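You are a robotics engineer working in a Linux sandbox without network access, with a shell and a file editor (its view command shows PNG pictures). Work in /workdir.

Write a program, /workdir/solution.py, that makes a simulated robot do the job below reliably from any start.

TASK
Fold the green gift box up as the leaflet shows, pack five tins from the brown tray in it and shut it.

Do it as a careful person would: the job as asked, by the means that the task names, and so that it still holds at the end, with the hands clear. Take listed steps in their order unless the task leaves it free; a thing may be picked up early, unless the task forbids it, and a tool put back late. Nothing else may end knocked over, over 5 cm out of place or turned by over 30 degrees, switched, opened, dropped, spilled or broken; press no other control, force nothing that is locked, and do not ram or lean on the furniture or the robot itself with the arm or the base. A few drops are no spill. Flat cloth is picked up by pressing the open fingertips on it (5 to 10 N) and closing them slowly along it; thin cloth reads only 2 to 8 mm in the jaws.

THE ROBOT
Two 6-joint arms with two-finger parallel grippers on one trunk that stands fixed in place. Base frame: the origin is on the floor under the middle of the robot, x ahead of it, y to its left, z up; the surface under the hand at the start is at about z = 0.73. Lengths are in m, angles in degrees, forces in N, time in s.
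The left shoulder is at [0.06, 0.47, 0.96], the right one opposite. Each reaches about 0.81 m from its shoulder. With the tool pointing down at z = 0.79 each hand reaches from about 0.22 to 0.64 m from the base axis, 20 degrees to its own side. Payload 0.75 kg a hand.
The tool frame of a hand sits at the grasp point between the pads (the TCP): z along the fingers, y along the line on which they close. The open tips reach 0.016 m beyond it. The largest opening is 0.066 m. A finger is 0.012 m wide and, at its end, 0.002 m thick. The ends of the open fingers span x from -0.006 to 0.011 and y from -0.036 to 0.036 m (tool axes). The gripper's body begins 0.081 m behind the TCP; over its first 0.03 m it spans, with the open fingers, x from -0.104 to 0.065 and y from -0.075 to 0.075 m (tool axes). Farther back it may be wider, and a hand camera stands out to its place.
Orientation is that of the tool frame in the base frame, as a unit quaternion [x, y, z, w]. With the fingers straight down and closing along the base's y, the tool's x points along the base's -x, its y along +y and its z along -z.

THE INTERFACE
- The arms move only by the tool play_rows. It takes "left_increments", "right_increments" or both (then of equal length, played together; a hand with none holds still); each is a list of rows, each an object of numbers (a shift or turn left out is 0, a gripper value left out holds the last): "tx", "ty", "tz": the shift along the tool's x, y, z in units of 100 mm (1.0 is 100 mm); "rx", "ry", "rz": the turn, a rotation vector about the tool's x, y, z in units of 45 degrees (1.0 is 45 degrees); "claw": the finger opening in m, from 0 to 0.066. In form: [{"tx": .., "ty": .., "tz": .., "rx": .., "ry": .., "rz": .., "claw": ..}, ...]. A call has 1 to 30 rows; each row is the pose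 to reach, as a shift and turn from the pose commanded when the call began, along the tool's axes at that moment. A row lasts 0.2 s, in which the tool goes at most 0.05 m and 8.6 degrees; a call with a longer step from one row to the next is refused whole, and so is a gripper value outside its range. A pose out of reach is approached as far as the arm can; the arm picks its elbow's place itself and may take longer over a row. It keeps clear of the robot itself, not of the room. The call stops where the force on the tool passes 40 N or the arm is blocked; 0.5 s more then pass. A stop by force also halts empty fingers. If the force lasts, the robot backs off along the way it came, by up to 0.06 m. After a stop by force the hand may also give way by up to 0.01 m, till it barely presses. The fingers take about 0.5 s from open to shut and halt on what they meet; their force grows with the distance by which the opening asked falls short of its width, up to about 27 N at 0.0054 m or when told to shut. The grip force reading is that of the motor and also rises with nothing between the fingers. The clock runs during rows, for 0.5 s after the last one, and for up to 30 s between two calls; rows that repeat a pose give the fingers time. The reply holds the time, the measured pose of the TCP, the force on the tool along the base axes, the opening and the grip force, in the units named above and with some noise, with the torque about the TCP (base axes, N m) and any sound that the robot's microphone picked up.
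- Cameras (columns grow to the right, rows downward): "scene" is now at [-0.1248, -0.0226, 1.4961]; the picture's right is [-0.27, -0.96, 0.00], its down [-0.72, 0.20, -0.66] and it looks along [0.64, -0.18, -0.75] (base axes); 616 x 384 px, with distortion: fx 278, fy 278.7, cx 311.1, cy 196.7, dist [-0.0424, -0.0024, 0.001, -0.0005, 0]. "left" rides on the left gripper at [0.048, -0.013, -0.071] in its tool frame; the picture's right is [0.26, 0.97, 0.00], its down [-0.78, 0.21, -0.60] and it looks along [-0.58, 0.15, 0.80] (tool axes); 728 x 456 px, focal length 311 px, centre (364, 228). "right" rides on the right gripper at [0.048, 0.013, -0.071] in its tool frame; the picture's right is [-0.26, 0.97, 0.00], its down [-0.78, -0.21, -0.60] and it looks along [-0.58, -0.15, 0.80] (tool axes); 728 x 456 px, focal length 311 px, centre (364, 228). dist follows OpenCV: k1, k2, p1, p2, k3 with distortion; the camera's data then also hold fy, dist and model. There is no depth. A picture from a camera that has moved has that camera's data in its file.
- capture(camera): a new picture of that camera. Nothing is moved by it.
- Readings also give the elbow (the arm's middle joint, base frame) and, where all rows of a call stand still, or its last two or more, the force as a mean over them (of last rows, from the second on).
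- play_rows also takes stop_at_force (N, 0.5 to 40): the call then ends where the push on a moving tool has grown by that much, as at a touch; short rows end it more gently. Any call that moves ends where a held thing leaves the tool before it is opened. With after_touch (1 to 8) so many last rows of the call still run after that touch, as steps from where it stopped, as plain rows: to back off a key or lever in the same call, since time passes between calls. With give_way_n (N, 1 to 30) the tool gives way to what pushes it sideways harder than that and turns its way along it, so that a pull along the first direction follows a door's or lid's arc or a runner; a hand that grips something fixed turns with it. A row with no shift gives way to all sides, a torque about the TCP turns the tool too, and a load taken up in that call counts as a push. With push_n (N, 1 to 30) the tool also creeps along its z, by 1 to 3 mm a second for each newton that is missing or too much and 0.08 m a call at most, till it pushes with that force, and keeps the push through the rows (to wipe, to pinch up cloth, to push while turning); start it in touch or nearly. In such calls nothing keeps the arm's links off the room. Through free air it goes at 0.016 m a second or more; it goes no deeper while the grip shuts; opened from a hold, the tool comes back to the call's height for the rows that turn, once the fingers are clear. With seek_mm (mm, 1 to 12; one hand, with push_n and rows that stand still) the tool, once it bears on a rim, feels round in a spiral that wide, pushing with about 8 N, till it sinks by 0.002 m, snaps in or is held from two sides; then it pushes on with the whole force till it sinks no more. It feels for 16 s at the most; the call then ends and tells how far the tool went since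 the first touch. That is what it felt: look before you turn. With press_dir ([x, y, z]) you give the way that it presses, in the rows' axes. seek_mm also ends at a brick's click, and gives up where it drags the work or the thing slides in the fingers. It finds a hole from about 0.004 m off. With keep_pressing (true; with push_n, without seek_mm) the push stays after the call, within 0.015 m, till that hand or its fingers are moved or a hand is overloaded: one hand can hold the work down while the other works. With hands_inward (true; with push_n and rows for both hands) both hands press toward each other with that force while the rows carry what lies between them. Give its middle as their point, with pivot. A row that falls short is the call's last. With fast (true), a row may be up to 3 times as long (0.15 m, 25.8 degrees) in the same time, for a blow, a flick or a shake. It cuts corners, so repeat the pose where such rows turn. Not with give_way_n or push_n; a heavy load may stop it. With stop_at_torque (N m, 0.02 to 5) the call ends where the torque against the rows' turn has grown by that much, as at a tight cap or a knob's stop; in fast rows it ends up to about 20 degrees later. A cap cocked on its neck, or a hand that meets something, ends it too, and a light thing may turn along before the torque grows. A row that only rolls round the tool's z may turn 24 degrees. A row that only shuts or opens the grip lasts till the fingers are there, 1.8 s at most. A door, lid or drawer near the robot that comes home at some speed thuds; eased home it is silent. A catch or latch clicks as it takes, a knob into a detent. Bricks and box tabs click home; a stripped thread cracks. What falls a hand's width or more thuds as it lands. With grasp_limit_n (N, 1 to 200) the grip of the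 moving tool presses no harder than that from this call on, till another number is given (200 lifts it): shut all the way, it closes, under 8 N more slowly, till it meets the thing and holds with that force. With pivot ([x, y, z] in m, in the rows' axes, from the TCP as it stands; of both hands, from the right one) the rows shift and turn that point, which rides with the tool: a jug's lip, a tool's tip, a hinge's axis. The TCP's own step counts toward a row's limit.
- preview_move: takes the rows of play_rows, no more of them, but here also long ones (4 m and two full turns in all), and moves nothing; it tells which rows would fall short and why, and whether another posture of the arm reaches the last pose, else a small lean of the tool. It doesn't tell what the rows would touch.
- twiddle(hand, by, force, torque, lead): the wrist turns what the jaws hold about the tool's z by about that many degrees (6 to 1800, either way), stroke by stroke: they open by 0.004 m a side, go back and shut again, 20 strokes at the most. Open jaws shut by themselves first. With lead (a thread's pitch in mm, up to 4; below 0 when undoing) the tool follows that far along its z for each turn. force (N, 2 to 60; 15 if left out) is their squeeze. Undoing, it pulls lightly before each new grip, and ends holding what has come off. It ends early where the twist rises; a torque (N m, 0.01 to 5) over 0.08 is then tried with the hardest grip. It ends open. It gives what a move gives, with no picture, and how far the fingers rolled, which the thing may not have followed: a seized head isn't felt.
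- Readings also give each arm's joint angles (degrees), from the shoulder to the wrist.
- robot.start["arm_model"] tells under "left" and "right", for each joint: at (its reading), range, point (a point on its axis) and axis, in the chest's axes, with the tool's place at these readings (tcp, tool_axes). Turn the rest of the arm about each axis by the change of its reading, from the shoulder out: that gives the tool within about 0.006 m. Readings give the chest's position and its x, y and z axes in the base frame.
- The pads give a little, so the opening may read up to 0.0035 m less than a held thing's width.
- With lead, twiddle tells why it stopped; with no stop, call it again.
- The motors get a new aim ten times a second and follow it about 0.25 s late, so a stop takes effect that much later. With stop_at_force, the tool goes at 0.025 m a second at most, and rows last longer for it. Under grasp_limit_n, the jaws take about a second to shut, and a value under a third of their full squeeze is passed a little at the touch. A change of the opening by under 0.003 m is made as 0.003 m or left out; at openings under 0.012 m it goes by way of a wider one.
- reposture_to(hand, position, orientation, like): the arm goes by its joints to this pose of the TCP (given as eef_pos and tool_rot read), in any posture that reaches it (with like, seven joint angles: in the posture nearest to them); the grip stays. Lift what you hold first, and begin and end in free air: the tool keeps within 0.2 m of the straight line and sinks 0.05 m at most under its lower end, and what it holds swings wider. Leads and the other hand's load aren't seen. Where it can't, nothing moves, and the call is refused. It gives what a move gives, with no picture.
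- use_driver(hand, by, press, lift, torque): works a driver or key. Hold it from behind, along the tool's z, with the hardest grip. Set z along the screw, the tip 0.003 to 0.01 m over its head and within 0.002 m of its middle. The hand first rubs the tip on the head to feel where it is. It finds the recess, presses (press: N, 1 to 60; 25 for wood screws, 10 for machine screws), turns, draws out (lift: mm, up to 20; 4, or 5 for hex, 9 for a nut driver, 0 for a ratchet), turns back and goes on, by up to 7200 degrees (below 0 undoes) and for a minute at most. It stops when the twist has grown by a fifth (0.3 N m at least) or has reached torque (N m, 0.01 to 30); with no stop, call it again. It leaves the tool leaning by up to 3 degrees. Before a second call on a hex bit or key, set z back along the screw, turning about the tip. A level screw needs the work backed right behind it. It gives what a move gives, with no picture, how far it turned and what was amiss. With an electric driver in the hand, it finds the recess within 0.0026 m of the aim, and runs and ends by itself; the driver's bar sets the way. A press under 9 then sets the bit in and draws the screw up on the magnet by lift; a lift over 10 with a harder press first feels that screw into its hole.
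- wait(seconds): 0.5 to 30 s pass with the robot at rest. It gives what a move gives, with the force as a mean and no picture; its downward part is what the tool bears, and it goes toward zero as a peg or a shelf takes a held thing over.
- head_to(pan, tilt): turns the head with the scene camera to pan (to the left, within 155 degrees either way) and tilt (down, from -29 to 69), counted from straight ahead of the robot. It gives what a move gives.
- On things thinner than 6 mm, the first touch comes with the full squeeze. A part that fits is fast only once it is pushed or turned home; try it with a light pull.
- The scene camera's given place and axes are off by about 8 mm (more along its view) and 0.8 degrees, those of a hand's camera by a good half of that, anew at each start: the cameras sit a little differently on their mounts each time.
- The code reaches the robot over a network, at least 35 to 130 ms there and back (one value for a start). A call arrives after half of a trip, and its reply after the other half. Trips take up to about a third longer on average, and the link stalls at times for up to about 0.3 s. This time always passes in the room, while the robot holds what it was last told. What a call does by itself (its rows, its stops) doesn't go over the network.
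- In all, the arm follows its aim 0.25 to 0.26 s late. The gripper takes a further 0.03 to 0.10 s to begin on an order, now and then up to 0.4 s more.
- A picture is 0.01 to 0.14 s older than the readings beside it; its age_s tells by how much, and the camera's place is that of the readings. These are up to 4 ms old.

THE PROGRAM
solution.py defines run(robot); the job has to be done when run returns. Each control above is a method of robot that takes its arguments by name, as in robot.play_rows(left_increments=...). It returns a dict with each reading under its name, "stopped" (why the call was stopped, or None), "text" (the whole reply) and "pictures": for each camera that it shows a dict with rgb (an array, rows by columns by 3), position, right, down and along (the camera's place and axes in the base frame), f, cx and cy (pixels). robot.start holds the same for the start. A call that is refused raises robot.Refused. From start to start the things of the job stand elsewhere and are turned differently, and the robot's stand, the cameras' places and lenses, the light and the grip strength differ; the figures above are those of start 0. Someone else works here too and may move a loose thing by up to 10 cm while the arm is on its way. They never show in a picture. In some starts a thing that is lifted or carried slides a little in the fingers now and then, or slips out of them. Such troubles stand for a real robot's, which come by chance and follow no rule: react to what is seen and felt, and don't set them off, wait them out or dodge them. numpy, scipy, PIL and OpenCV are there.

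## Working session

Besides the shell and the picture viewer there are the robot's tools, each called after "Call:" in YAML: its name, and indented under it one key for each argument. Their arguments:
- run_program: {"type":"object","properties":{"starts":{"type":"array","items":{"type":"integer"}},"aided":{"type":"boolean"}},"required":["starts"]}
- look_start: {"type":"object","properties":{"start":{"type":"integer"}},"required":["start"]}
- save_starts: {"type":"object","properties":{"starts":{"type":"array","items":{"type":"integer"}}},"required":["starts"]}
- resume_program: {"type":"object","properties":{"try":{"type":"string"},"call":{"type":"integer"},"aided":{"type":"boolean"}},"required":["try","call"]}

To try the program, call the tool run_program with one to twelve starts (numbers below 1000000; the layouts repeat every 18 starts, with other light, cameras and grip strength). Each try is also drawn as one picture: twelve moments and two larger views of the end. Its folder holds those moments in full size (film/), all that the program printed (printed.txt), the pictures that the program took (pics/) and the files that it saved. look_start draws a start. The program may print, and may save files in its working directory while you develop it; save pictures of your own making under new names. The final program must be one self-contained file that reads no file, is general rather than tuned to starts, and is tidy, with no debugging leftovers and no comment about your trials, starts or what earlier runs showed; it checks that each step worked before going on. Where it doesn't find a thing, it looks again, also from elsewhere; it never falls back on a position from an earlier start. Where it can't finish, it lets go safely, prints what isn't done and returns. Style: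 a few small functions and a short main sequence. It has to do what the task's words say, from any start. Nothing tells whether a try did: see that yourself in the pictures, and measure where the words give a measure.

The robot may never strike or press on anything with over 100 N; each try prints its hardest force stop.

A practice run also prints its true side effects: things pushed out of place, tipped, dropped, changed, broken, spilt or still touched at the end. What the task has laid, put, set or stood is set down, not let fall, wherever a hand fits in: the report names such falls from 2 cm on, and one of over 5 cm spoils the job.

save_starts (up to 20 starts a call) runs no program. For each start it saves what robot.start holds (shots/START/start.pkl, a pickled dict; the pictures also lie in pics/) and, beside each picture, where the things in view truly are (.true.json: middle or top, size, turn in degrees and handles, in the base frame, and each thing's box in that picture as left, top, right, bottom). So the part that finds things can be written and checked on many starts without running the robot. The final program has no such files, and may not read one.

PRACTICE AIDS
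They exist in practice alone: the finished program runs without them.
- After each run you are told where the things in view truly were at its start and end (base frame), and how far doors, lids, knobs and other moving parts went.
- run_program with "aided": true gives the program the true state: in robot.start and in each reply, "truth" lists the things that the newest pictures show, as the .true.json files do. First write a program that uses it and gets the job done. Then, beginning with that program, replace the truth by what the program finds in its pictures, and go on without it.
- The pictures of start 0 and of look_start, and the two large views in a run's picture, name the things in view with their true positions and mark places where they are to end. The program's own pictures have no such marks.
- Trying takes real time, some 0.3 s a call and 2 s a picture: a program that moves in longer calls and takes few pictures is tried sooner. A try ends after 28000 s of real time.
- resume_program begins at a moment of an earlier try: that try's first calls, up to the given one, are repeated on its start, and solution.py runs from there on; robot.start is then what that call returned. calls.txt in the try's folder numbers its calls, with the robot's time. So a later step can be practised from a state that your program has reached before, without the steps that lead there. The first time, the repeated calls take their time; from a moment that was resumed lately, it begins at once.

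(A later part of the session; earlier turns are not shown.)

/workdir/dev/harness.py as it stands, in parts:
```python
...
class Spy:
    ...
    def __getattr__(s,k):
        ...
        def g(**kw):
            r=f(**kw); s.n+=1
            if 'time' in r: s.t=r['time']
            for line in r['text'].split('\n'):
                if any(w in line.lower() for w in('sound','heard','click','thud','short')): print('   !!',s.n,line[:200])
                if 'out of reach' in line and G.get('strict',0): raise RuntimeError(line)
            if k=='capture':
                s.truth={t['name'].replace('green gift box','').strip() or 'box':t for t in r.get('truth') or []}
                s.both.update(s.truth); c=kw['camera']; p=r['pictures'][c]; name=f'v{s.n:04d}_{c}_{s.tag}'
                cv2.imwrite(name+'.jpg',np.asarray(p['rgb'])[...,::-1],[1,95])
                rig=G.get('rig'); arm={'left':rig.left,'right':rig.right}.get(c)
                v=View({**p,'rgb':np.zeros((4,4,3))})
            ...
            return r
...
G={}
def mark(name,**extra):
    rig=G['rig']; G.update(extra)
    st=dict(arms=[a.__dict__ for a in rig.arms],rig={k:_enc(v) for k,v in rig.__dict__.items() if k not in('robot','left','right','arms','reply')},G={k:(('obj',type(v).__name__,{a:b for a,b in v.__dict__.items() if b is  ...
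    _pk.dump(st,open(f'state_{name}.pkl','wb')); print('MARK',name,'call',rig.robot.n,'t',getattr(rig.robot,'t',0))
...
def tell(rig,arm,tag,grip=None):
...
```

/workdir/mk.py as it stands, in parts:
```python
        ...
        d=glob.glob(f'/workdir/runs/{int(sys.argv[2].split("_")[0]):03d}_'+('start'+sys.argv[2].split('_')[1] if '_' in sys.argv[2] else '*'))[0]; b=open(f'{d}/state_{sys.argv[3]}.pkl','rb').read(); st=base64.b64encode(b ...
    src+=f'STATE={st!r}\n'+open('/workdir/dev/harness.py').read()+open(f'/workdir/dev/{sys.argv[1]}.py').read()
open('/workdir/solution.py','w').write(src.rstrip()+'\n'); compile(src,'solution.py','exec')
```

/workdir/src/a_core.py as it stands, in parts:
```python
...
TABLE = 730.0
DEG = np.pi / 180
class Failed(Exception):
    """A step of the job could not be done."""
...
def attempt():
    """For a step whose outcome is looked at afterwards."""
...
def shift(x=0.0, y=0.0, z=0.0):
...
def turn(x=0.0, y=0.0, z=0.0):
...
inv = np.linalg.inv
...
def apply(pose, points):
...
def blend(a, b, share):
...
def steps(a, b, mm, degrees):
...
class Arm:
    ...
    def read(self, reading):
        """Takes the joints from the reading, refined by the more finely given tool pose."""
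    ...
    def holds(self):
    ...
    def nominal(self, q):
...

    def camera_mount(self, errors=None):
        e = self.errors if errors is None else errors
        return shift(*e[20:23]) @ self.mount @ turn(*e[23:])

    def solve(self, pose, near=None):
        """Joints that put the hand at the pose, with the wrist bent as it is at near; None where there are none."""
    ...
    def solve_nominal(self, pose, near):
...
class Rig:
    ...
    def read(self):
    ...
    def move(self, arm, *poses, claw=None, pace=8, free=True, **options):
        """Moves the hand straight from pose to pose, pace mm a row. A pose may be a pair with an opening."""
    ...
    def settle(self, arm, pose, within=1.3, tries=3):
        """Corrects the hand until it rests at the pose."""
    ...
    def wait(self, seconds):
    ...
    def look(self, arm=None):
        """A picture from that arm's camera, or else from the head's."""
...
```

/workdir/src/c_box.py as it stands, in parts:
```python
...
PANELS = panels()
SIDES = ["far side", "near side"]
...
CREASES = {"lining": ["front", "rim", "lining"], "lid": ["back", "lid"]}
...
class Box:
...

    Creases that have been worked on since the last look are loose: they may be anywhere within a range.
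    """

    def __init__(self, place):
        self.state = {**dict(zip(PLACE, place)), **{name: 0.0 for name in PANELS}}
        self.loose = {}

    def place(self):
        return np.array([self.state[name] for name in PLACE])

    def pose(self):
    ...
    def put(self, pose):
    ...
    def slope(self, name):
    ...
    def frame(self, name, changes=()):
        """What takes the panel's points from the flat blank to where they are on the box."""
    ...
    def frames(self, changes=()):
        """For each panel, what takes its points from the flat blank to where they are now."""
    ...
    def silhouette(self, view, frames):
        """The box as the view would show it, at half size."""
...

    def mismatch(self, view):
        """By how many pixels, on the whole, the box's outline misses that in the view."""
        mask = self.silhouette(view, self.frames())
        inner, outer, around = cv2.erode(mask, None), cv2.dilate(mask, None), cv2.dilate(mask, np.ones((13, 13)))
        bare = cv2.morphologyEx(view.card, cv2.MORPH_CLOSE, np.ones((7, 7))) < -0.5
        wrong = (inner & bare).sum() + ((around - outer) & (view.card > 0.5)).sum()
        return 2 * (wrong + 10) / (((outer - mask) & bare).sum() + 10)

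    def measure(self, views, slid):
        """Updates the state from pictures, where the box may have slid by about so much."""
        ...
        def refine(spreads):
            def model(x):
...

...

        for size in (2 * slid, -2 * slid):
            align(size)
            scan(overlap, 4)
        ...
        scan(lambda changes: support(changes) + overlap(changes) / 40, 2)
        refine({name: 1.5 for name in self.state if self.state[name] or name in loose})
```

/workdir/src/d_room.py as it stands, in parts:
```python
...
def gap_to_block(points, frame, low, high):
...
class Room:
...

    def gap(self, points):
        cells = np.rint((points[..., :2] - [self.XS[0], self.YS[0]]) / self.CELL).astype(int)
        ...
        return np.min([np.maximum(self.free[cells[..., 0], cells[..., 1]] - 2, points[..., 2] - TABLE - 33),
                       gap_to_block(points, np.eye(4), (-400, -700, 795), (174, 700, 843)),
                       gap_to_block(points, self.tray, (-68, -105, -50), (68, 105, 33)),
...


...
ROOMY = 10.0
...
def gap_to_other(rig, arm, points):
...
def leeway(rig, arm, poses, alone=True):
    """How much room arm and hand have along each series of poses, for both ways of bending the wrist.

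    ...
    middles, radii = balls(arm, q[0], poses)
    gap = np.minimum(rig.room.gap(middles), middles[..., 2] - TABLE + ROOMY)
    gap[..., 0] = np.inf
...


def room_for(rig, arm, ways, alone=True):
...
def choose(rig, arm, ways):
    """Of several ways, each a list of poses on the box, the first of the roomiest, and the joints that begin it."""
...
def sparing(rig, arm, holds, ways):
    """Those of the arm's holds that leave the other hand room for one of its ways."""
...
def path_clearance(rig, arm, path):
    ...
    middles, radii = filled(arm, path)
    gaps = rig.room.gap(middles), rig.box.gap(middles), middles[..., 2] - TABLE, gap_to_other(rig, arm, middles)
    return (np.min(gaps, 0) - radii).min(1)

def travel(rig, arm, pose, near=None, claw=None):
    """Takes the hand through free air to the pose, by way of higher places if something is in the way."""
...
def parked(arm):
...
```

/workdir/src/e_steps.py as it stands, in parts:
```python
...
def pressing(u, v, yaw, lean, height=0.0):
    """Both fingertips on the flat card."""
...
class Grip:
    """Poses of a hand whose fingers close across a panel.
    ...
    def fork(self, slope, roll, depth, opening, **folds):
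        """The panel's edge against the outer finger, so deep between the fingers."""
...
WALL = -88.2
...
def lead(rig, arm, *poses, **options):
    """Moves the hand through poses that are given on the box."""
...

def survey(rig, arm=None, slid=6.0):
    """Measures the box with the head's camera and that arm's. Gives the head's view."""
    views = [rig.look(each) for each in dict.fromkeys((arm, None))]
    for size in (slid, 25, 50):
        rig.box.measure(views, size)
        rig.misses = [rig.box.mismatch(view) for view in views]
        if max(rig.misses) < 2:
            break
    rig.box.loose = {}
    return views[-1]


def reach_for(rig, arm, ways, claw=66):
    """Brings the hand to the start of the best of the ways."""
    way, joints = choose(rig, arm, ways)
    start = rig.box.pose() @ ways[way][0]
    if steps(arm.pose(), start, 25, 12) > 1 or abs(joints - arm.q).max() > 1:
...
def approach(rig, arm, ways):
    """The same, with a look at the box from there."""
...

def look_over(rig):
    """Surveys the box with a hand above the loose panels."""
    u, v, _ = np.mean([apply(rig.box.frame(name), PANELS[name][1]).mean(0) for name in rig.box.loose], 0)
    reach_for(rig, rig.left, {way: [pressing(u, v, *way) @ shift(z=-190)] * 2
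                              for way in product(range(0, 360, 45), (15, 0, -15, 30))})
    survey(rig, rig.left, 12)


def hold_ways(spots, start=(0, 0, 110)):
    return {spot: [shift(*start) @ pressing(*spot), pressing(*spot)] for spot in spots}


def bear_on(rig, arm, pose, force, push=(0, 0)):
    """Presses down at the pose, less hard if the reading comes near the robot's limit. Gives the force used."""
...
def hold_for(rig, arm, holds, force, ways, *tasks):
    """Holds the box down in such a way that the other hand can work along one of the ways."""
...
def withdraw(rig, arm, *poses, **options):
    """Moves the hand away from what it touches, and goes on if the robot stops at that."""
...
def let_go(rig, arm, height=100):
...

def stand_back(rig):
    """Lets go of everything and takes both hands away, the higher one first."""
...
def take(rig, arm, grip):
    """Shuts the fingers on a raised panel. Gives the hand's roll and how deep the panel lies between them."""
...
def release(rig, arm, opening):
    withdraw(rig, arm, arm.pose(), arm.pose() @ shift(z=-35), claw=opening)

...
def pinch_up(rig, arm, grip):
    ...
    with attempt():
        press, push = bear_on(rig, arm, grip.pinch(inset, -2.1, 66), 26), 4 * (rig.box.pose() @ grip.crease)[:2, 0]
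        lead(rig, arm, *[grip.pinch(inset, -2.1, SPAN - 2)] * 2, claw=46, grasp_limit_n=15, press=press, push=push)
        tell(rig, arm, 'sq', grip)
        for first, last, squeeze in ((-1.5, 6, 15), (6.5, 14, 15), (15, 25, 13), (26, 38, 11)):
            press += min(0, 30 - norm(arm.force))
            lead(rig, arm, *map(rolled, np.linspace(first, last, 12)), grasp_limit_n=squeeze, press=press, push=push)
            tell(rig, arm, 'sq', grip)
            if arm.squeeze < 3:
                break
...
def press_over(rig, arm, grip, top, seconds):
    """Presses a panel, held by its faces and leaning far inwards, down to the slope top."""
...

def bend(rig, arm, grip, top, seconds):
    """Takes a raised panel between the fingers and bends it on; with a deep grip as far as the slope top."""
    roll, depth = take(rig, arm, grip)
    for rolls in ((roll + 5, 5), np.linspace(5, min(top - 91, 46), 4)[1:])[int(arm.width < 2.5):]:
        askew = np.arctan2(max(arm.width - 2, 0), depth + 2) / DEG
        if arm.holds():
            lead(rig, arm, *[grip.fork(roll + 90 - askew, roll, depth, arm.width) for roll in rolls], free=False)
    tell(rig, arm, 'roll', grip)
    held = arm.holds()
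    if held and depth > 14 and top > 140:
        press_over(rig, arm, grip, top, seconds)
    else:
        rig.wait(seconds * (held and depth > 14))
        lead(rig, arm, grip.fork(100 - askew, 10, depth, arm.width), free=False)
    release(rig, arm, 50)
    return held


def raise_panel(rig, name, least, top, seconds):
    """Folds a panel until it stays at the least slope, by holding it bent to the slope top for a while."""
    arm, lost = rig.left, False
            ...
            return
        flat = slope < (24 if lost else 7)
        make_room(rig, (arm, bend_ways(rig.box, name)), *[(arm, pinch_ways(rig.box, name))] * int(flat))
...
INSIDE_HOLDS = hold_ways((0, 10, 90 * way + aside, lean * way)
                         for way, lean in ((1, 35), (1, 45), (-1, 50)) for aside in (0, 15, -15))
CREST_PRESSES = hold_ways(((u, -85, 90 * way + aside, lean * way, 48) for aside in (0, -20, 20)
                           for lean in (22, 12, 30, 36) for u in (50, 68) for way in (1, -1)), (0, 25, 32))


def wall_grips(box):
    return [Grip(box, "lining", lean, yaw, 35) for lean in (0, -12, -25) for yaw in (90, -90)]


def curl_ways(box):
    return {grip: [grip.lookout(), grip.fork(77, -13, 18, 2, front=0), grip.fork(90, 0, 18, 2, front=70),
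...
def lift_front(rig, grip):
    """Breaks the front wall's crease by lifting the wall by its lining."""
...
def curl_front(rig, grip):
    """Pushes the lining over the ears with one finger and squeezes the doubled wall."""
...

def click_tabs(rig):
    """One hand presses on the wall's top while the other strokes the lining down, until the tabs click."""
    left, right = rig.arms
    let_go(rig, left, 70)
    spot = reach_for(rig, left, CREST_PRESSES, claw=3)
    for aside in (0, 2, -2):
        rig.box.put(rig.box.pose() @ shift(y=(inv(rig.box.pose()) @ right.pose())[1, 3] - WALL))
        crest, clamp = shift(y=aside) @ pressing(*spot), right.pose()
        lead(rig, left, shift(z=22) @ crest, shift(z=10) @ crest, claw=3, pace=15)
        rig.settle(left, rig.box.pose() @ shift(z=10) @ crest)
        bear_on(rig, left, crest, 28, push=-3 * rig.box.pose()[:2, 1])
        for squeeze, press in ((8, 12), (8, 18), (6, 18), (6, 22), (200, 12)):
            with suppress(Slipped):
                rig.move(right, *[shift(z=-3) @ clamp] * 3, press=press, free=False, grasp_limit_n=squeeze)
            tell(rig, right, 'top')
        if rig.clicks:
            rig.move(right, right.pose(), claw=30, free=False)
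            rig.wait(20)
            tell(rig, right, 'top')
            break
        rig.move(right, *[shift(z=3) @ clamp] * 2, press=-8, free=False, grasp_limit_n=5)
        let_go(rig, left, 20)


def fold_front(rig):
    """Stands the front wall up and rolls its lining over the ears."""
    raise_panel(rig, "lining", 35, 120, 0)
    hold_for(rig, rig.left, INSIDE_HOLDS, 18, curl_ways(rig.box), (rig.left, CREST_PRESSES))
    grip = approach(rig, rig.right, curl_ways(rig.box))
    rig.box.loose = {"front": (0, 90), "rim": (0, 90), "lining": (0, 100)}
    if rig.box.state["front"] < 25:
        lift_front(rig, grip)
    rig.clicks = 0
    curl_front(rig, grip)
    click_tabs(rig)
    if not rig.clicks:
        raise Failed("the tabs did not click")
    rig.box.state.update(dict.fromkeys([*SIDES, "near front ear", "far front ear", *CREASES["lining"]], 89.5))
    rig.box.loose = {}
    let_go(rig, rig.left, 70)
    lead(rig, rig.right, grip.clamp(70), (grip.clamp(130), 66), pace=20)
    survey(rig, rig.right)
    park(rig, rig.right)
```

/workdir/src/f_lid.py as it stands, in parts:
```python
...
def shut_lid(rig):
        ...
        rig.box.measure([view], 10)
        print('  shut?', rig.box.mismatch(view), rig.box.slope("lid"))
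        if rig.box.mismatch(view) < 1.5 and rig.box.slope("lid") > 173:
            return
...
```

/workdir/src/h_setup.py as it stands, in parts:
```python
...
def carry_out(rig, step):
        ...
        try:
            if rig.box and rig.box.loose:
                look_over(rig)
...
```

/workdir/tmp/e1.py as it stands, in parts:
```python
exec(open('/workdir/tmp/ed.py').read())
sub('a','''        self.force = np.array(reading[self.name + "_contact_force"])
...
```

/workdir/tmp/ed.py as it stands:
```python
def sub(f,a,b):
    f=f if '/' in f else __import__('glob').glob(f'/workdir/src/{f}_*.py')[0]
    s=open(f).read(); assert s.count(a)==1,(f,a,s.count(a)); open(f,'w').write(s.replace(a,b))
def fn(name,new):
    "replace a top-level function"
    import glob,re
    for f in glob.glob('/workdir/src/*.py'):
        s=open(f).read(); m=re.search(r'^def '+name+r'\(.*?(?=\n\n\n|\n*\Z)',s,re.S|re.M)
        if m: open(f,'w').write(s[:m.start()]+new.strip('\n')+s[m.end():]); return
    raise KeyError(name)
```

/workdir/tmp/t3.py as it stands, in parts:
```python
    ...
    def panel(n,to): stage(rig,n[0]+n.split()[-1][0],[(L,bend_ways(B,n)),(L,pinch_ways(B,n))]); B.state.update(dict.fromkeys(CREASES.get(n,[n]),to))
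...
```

```bash
cd /workdir && cat > tmp/e2.py <<'E'
exec(open('/workdir/tmp/ed.py').read())
sub('a','''    def camera_mount(self, errors=None):''','''    def bias(self):
        """How far off the robot's own reckoning puts the hand, by which it keeps clear of itself."""
        q = self.solve_nominal(shift(330, 250 * self.side, TABLE) @ turn(y=180), None)
        return apply(self.nominal(q), (0, 0, -110)) - apply(self.pose(q), (0, 0, -110))

    def camera_mount(self, errors=None):''')
sub('d','def gap(self, points):','def gap(self, points, bias=0.0):')
sub('d','gap_to_block(points, np.eye(4), (-400, -700, 795), (174, 700, 843))','gap_to_block(points + bias, np.eye(4), (-400, -700, 795), (181, 700, 845))')
sub('d','np.minimum(rig.room.gap(middles), middles','np.minimum(rig.room.gap(middles, arm.bias()), middles')
sub('d','''    gaps = rig.room.gap(middles), rig.box.gap(middles), middles[..., 2] - TABLE, gap_to_other(rig, arm, middles)
''','''    gaps = (rig.room.gap(middles, arm.bias()), rig.box.gap(middles), middles[..., 2] - TABLE,
            gap_to_other(rig, arm, middles))
''')
sub('c','''        self.loose = {}

''','''        self.loose = {}
        self.locked = {}

''')
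sub('c','''    def mismatch(self, view):
        """By how many pixels, on the whole, the box's outline misses that in the view."""
        mask = self.silhouette(view, self.frames())
        inner, outer, around = cv2.erode(mask, None), cv2.dilate(mask, None), cv2.dilate(mask, np.ones((13, 13)))
        bare = cv2.morphologyEx(view.card, cv2.MORPH_CLOSE, np.ones((7, 7))) < -0.5
        wrong = (inner & bare).sum() + ((around - outer) & (view.card > 0.5)).sum()
        return 2 * (wrong + 10) / (((outer - mask) & bare).sum() + 10)
''','''    def mismatch(self, views):
        """By how many pixels, on the whole, the box's outline misses that in the views."""
        wrong, outline = 50, 10
        for view in views:
            mask = self.silhouette(view, self.frames())
            inner, outer, around = cv2.erode(mask, None), cv2.dilate(mask, None), cv2.dilate(mask, np.ones((13, 13)))
            bare = cv2.morphologyEx(view.card, cv2.MORPH_CLOSE, np.ones((7, 7))) < -0.5
            wrong += (inner & bare).sum() + ((around - outer) & (view.card > 0.5)).sum()
            outline += ((outer - mask) & bare).sum()
        return 2 * wrong / outline
''')
sub('c','''        for size in (2 * slid, -2 * slid):
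''','''        self.state = {**self.state, **{name: np.clip(self.state[name], *loose[name]) for name in loose}}
        for size in (2 * slid, -2 * slid):
''')
sub('c','''        refine({name: 1.5 for name in self.state if self.state[name] or name in loose})
''','''        refine({name: 1.5 for name in self.state if name in loose or self.state[name] and name not in self.locked})
''')
sub('c','''they may be anywhere within a range.
''','''they may be anywhere within a range.
    Those that the front wall's tabs hold are locked.
''')
sub('f','''        print('  shut?', rig.box.mismatch(view), rig.box.slope("lid"))
        if rig.box.mismatch(view) <''','''        print('  shut?', rig.box.mismatch([view]), rig.box.slope("lid"))
        if rig.box.mismatch([view]) <''')
fn('survey','''
def survey(rig, arm=None, slid=6.0):
    """Measures the box with the head's camera and that arm's. Gives the head's view."""
    box, views = rig.box, [rig.look(each) for each in dict.fromkeys((arm, None))]
    best = (6, box.state)
    for size in (slid, 25, 50):
        box.measure(views, size)
        best = miss, box.state = min(best, (box.mismatch(views), box.state), key=lambda each: each[0])
        rig.misses = [miss]
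        if miss < 2:
            break
    if miss >= 6:
        raise Failed("the box does not look as it should")
    box.loose = {}
    return views[-1]
''')
fn('stand_back','''
def way_out(rig, arm):
    """The room that the hand has on its best way up from the work, and the end of that way."""
    pose = arm.pose()
    rise = max(TABLE + 130 - pose[2, 3], 40)
    ends = [shift(z=rise) @ pose, pose @ shift(z=-rise), shift(0, rise / 3 * arm.side, rise) @ pose]
    ways = np.array([[blend(pose, end, share) for share in (0.3, 0.6, 1)] for end in ends])
    rooms = leeway(rig, arm, ways, alone=False)[0].max(0).clip(None, ROOMY)
    return rooms.max(), ends[rooms.argmax()]


def stand_back(rig):
    """Lets go of everything and takes both hands away, the freer one first."""
    busy = [arm for arm in rig.arms if not is_parked(arm)]
    for arm in busy:
        with attempt():
            withdraw(rig, arm, shift(z=3) @ arm.pose(), (shift(z=6) @ arm.pose(), 66), grasp_limit_n=200)
    for arm in sorted(busy, key=lambda arm: -way_out(rig, arm)[0]):
        with attempt():
            withdraw(rig, arm, way_out(rig, arm)[1])
        with attempt():
            park(rig, arm)
''')
fn('park','''
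def is_parked(arm):
    return steps(arm.pose(), parked(arm), 40, 15) == 1


def park(rig, arm):
    if not is_parked(arm):
        travel(rig, arm, parked(arm), claw=66)
''')
sub('e','''26), 4 * (rig.box.pose() @ grip.crease)[:2, 0]
''','''28), G.get('push', 8) * (rig.box.pose() @ grip.crease)[:2, 0]
''')
sub('e','((-1.5, 6, 15), (6.5, 14, 15), (15, 25, 13), (26, 38, 11))','((-1.5, 6, 17), (6.5, 14, 19), (15, 25, 16), (26, 38, 12))')
sub('e','''            lead(rig, arm, *map(rolled, np.linspace(first, last, 12)), grasp_limit_n=squeeze, press=press, push=push)
''','''            lead(rig, arm, *map(rolled, np.linspace(first, last, 12)), grasp_limit_n=squeeze, press=press,
                 push=push * (squeeze - 6) / 12)
''')
sub('e','flat = slope < (24 if lost else 7)','flat = slope < (24 if lost else 8)')
fn('bend','''
def bend(rig, arm, grip, top, seconds):
    """Takes a raised panel between the fingers and bends it on; with a deep grip as far as the slope top."""
    held = False
    with suppress(Slipped):
        roll, depth = take(rig, arm, grip)
        for rolls in ((roll + 5, 5), np.linspace(5, min(top - 91, 46), 4)[1:])[int(arm.width < 2.5):]:
            askew = np.arctan2(max(arm.width - 2, 0), depth + 2) / DEG
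            if arm.holds():
                lead(rig, arm, *[grip.fork(roll + 90 - askew, roll, depth, arm.width) for roll in rolls], free=False)
        tell(rig, arm, 'roll', grip)
        held = arm.holds()
        if held and depth > 14 and top > 140:
            press_over(rig, arm, grip, top, seconds)
        else:
            rig.wait(seconds * (held and depth > 14))
            lead(rig, arm, grip.fork(100 - askew, 10, depth, arm.width), free=False)
    release(rig, arm, 50)
    return held
''')
sub('e','''arm.pose() @ shift(z=-35), claw=opening)''','''arm.pose() @ shift(z=-35), claw=opening, grasp_limit_n=200)''')
sub('e','''CREST_PRESSES = hold_ways(((u, -85, 90 * way + aside, lean * way, 48) for aside in (0, -20, 20)
                           for lean in (22, 12, 30, 36) for u in (50, 68) for way in (1, -1)), (0, 25, 32))
''','''CREST_PRESSES = hold_ways(((u, -86.5, 90 * way + aside, lean * way, 48) for lean in (20, 12, 27) for aside in (0, -20, 20)
                           for u in (50, 68) for way in (1, -1)), (0, 25, 32))
LOCKED = {**dict.fromkeys([*SIDES, "near front ear", "far front ear", "front"], 89.5), "rim": 84, "lining": 96}
''')
fn('wall_grips','''
def wall_grips(box):
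    """Grips on the lining that leave the other hand room on the wall's top."""
    return [Grip(box, "lining", *way) for way in ((0, 90, 35), (-12, 90, 35), (-12, -90, 52), (-22, -90, 40), (-22, 90, 35))]
''')
fn('click_tabs','''
def click_tabs(rig):
    """One hand presses on the wall's top while the other strokes the lining down, until the tabs click."""
    left, right = rig.arms
    let_go(rig, left, 70)
    spot = reach_for(rig, left, CREST_PRESSES, claw=3)
    for aside in (0, -3, 3, -6, 0):
        rig.box.put(rig.box.pose() @ shift(y=(inv(rig.box.pose()) @ right.pose())[1, 3] - WALL))
        crest, clamp = shift(y=aside) @ pressing(*spot), right.pose()
        lead(rig, left, shift(z=22) @ crest, shift(z=12) @ crest, claw=3, pace=15)
        rig.settle(left, rig.box.pose() @ shift(z=12) @ crest)
        bear_on(rig, left, crest, 8)
        tell(rig, left, 'crest')
        if left.pose()[2, 3] > TABLE + 52:
            bear_on(rig, left, crest, 28, push=-3 * rig.box.pose()[:2, 1])
            for squeeze, press in ((8, 12), (8, 18), (6, 18), (6, 22), (200, 12)):
                with suppress(Slipped):
                    rig.move(right, *[shift(z=-3) @ clamp] * 3, press=press, free=False, grasp_limit_n=squeeze)
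                tell(rig, right, 'top')
            if rig.clicks:
                rig.move(right, right.pose(), claw=30, free=False)
                return rig.wait(20)
            rig.move(right, *[shift(z=3) @ clamp] * 2, press=-8, free=False, grasp_limit_n=5)
        let_go(rig, left, TABLE + 75 - left.pose()[2, 3])
    raise Failed("the tabs do not click")
''')
fn('fold_front','''
def fold_front(rig):
    """Stands the front wall up, rolls its lining over the ears and sees that it stays so."""
    box, sprung = rig.box, {"front": (0, 66), "rim": (0, 34), "lining": (30, 76)}
    if not rig.clicks:
        raise_panel(rig, "lining", 35, 120, 0)
        hold_for(rig, rig.left, INSIDE_HOLDS, 18, curl_ways(box), (rig.left, CREST_PRESSES))
        grip = approach(rig, rig.right, sparing(rig, rig.right, curl_ways(box), CREST_PRESSES))
        box.loose = sprung
        if box.state["front"] < 25:
            lift_front(rig, grip)
        curl_front(rig, grip)
        click_tabs(rig)
    box.state.update(LOCKED)
    box.loose = {"front": (40, 90)}
    stand_back(rig)
    survey(rig, slid=12)
    if box.state["front"] < 75:
        rig.clicks, box.loose = 0, sprung
        raise Failed("the front wall has sprung open")
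    box.state.update(LOCKED)
    box.locked = LOCKED
''')
fn('look_over','''
def look_over(rig):
    """Surveys the box afresh; if it has loose panels, with a hand above them."""
    loose = rig.box.loose
    with attempt():
        survey(rig, slid=20)
    if loose:
        u, v, _ = np.mean([apply(rig.box.frame(name), PANELS[name][1]).mean(0) for name in loose], 0)
        rig.box.loose = loose
        reach_for(rig, rig.left, {way: [pressing(u, v, *way) @ shift(z=-190)] * 2
                                  for way in product(range(0, 360, 45), (15, 0, -15, 30))})
        survey(rig, rig.left, 12)
''')
sub('h','if rig.box and rig.box.loose:','if rig.box:')
E
python3 tmp/e2.py; cat tmp/t3.py
```

```text
exec(open('/workdir/dev/plan.py').read())
out={}
for s,rig in rigs(map(int,sys.argv[1:])):
    t=time.time(); print(s,end=' '); B=rig.box; L,R=rig.arms
    def panel(n,to): stage(rig,n[0]+n.split()[-1][0],[(L,bend_ways(B,n)),(L,pinch_ways(B,n))]); B.state.update(dict.fromkeys(CREASES.get(n,[n]),to))
    for n in sorted(SIDES,key=lambda n:-room_for(rig,L,bend_ways(B,n))): panel(n,82)
    for n in EARS: stage(rig,'e',[(R,FRONT_HOLDS),(L,ear_ways(B,n))]); B.state[n]=80
    panel('lining',18)
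    stage(rig,'curl',[(L,INSIDE_HOLDS),(R,curl_ways(B)),(L,CREST_PRESSES)]); B.state.update(front=90,rim=90,lining=90)
    for n in ('far wing','near wing','flap'): panel(n,92)
    stage(rig,'back',[(R,BOTTOM_HOLDS),(L,back_ways(B))])
    def both(a,b):
        w,q=choose(rig,R,a); R.q=R.solve(B.pose()@a[w][1],q); r=leeway(rig,L,B.pose()@np.array(list(b.values())),False)[0].max(); R.q=R.solve(parked(R)); print(f'({r:.0f})',end=' ')
    L.q=L.solve(parked(L))
    try: both(BOTTOM_HOLDS,back_ways(B))
    except Exception as e: print(e,end='')
    B.state['back']=40
    stage(rig,'lid',[(R,RIM_HOLDS),(L,lid_ways(B))]); both(RIM_HOLDS,lid_ways(B))
    print(round(time.time()-t))
```

```bash
cd /workdir && python3 - <<'E'
s=open('/workdir/tmp/t3.py').read()
s=s.replace("B.state.update(dict.fromkeys(CREASES.get(n,[n]),to))","B.state[n]=to").replace("panel('lining',18)","panel('lining',54)")
s=s.replace("; B.state.update(front=90,rim=90,lining=90)","""
    L.q=L.solve(parked(L)); R.q=R.solve(parked(R)); g,q=choose(rig,R,sparing(rig,R,curl_ways(B),CREST_PRESSES)); R.q=R.solve(B.pose()@g.clamp(17),q); R.width=9
    print('crest',round(room_for(rig,L,CREST_PRESSES,False)),choose(rig,L,CREST_PRESSES)[0],end=' '); R.q=R.solve(parked(R))
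    B.state.update(front=90,rim=90,lining=90)""")
open('/workdir/tmp/t3.py','w').write(s)
E
(timeout 560 python3 tmp/t3.py 0 1 2 3 4 5 6 7 8 > tmp/o1.txt 2>&1 &  timeout 560 python3 tmp/t3.py 9 10 11 12 13 14 15 16 17 > tmp/o2.txt 2>&1; wait); cat tmp/o1.txt tmp/o2.txt | sed 's/\[[^]]*\]//g; s/| e [0-9]* //g; s/  */ /g' | cut -c1-220
```

```text
0 | fs -2>16 | ns -34>13 | e 2>8 | e -1>10 | e 2>12 | ll 3>18 | curl -127>6 crest 11 (68, -86.5, -110, -27, 48) | fw 11 | nw -36>9 | ff 18 | back -3>13 (11) | lid 22 (20) 5
1 | ns 12 | fs 5 | e -1>9 | e -8>12 | ll 3>18 | curl -127>8 crest 18 (68, -86.5, 70, 20, 48) | fw -28>18 | nw -36>11 | ff 16 | back -105>12 (12) | lid 21 (13) 6
2 | fs 21 | ns -34>18 | e -123>10 | e -33>12 | ll 2>18 | curl -126>12 crest 19 (68, -86.5, 70, 20, 48) | fw -14>18 | nw -37>10 | ff 15 | back -30>13 (7) | lid 20 (20) 7
3 | ns -2>4 | fs -1>18 | e -7>18 | e -99>12 | ll 3>18 | curl -171>16 crest 11 (68, -86.5, -110, -27, 48) | fw -8>18 | nw -36>10 | ff 14 | back -22>17 (7) | lid 18 (19) 7
4 | ns 12 | fs -1>18 | e -47>5 | e 1>11 | ll 4>18 | curl -134>5 crest 17 (68, -86.5, 70, 20, 48) | fw -18>18 | nw -36>11 | ff 16 | back -110>12 (12) | lid 21 (13) 6
5 | fs 19 | ns 12 | e -61>7 | ll 9 | curl -109>1 crest 21 (68, -86.5, 70, 20, 48) | fw -16>19 | nw -36>11 | ff 16 | back -108>5 (24) | lid 7 (29) 5
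6 | fs 10 | ns 8 | e -0>16 | e 3>16 | e -53>12 | ll 3>17 | curl -182>16 crest 11 (68, -86.5, -110, -27, 48) | fw -8>18 | nw -36>10 | ff 14 | back -22>17 (7) | lid 18 (19) 7
7 | ns 7 | fs -4>18 | e -2>6 | e -1>6 | e 3>10 | ll 7 | curl -52>1 crest 21 (68, -86.5, 70, 20, 48) | fw -15>18 | nw -36>11 | ff 16 | back -110>6 (10) | lid 19>19 (23) 8
8 | fs 5 | ns -2>14 | e -29>17 | e -13>17 | e -50>12 | ll 3>18 | curl -127>16 crest 11 (68, -86.5, -110, -27, 48) | fw -8>18 | nw -36>10 | ff 14 | back -22>17 (7) | lid 18 (19) 7
9 | fs 15>17 | ns -34>8 | e -1>4 | e -15>9 | ll 10 | curl -85>-2 crest 11 (68, -86.5, -110, -27, 48) | fw -5>15 | nw -14>10 | ff 14 | back -132>4 (18) | lid 18 (15) 4
10 | fs 8 | ns -26>18 | e -118>11 | e -38>12 | ll 3>15 | curl -101>12 crest 12 (68, -86.5, -110, -27, 48) | fw 14 | nw -38>11 | ff 12 | back -50>16 (7) | lid 16 (21) 6
11 | fs 8 | ns 6 | e -1>8 | e 0>12 | ll 3>18 | curl -127>6 crest 18 (68, -86.5, 70, 20, 48) | fw -28>18 | nw -36>11 | ff 16 | back -110>10 (12) | lid 20 (12) 6
12 | fs 3>15 | ns -34>17 | e -116>7 | e 1>8 | ll 6 | curl -94>7 crest 13 (68, -86.5, -110, -20, 48) | fw 17 | nw -36>10 | ff 14 | back -22>6 (14) | lid 21 (19) 5
13 | ns -8>11 | fs 4 | e 2>18 | e -97>12 | ll 3>18 | curl -127>16 crest 11 (68, -86.5, -110, -27, 48) | fw -8>18 | nw -36>10 | ff 14 | back -22>17 (7) | lid 18 (19) 7
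14 | fs 14 | ns -16>18 | e -118>10 | e -23>12 | ll 3>17 | curl -168>12 crest 11 (68, -86.5, -110, -27, 48) | fw -8>19 | nw -36>10 | ff 16 | back -20>17 (7) | lid 18 (19) 7
15 | ns -1>5 | fs 3>18 | e -5>13 | e -50>12 | ll 3>18 | curl -175>14 crest 11 (68, -86.5, -110, -27, 48) | fw 5 | nw -38>9 | ff 18 | back 5 (13) | lid 19 (19) 4
16 | fs -14>17 | ns -34>11 | e -73>8 | e -13>12 | ll 3>17 | curl -109>12 crest 11 (68, -86.5, -110, -27, 48) | fw -15>18 | nw -36>9 | ff 18 | back 2>15 (9) | lid 22 (20) 5
17 | ns 7 | fs 1>18 | e -50>10 | e -33>12 | ll 3>18 | curl -127>11 crest 20 (68, -86.5, 70, 20, 48) | fw -9>18 | nw -37>11 | ff 15 | back -96>15 (7) | lid 20 (20) 8
```

```bash
cd /workdir && python3 - <<'E'
exec(open('/workdir/tmp/ed.py').read())
sub('/workdir/dev/harness.py',"            if 'time' in r: s.t=r['time']\n","            if 'time' in r: s.t=r['time']\n            if s.n-G.get('since',0)>G.get('budget',260): raise RuntimeError('step too long')\n")
sub('/workdir/dev/harness.py',"    rig=G['rig']; G.update(extra)\n","    rig=G['rig']; G.update(extra,since=rig.robot.n)\n")
E
cat > sm.sh <<'E'
#!/bin/bash
# one-line-per-event summary of a run number
for d in $(ls -d /workdir/runs/$(printf %03d $1)_*); do echo "== ${d##*/} $(grep -E '^MARK' $d/printed.txt | awk '{printf "%s:%s ", $2, $4}')"; grep -E 'Setback|EXC|ATTEMPT|NOT DONE|Not done|!!|shut\?|^[0-9]+ end' $d/printed.txt | sed 's/; the commanded pose.*//; s/hand out of reach, approached as far as the arm can//; s/(the readings are.*//' | cut -c1-170 | head -${2:-7}; done; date
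E
chmod +x sm.sh; python3 mk.py all
```

```text
(no output)
```

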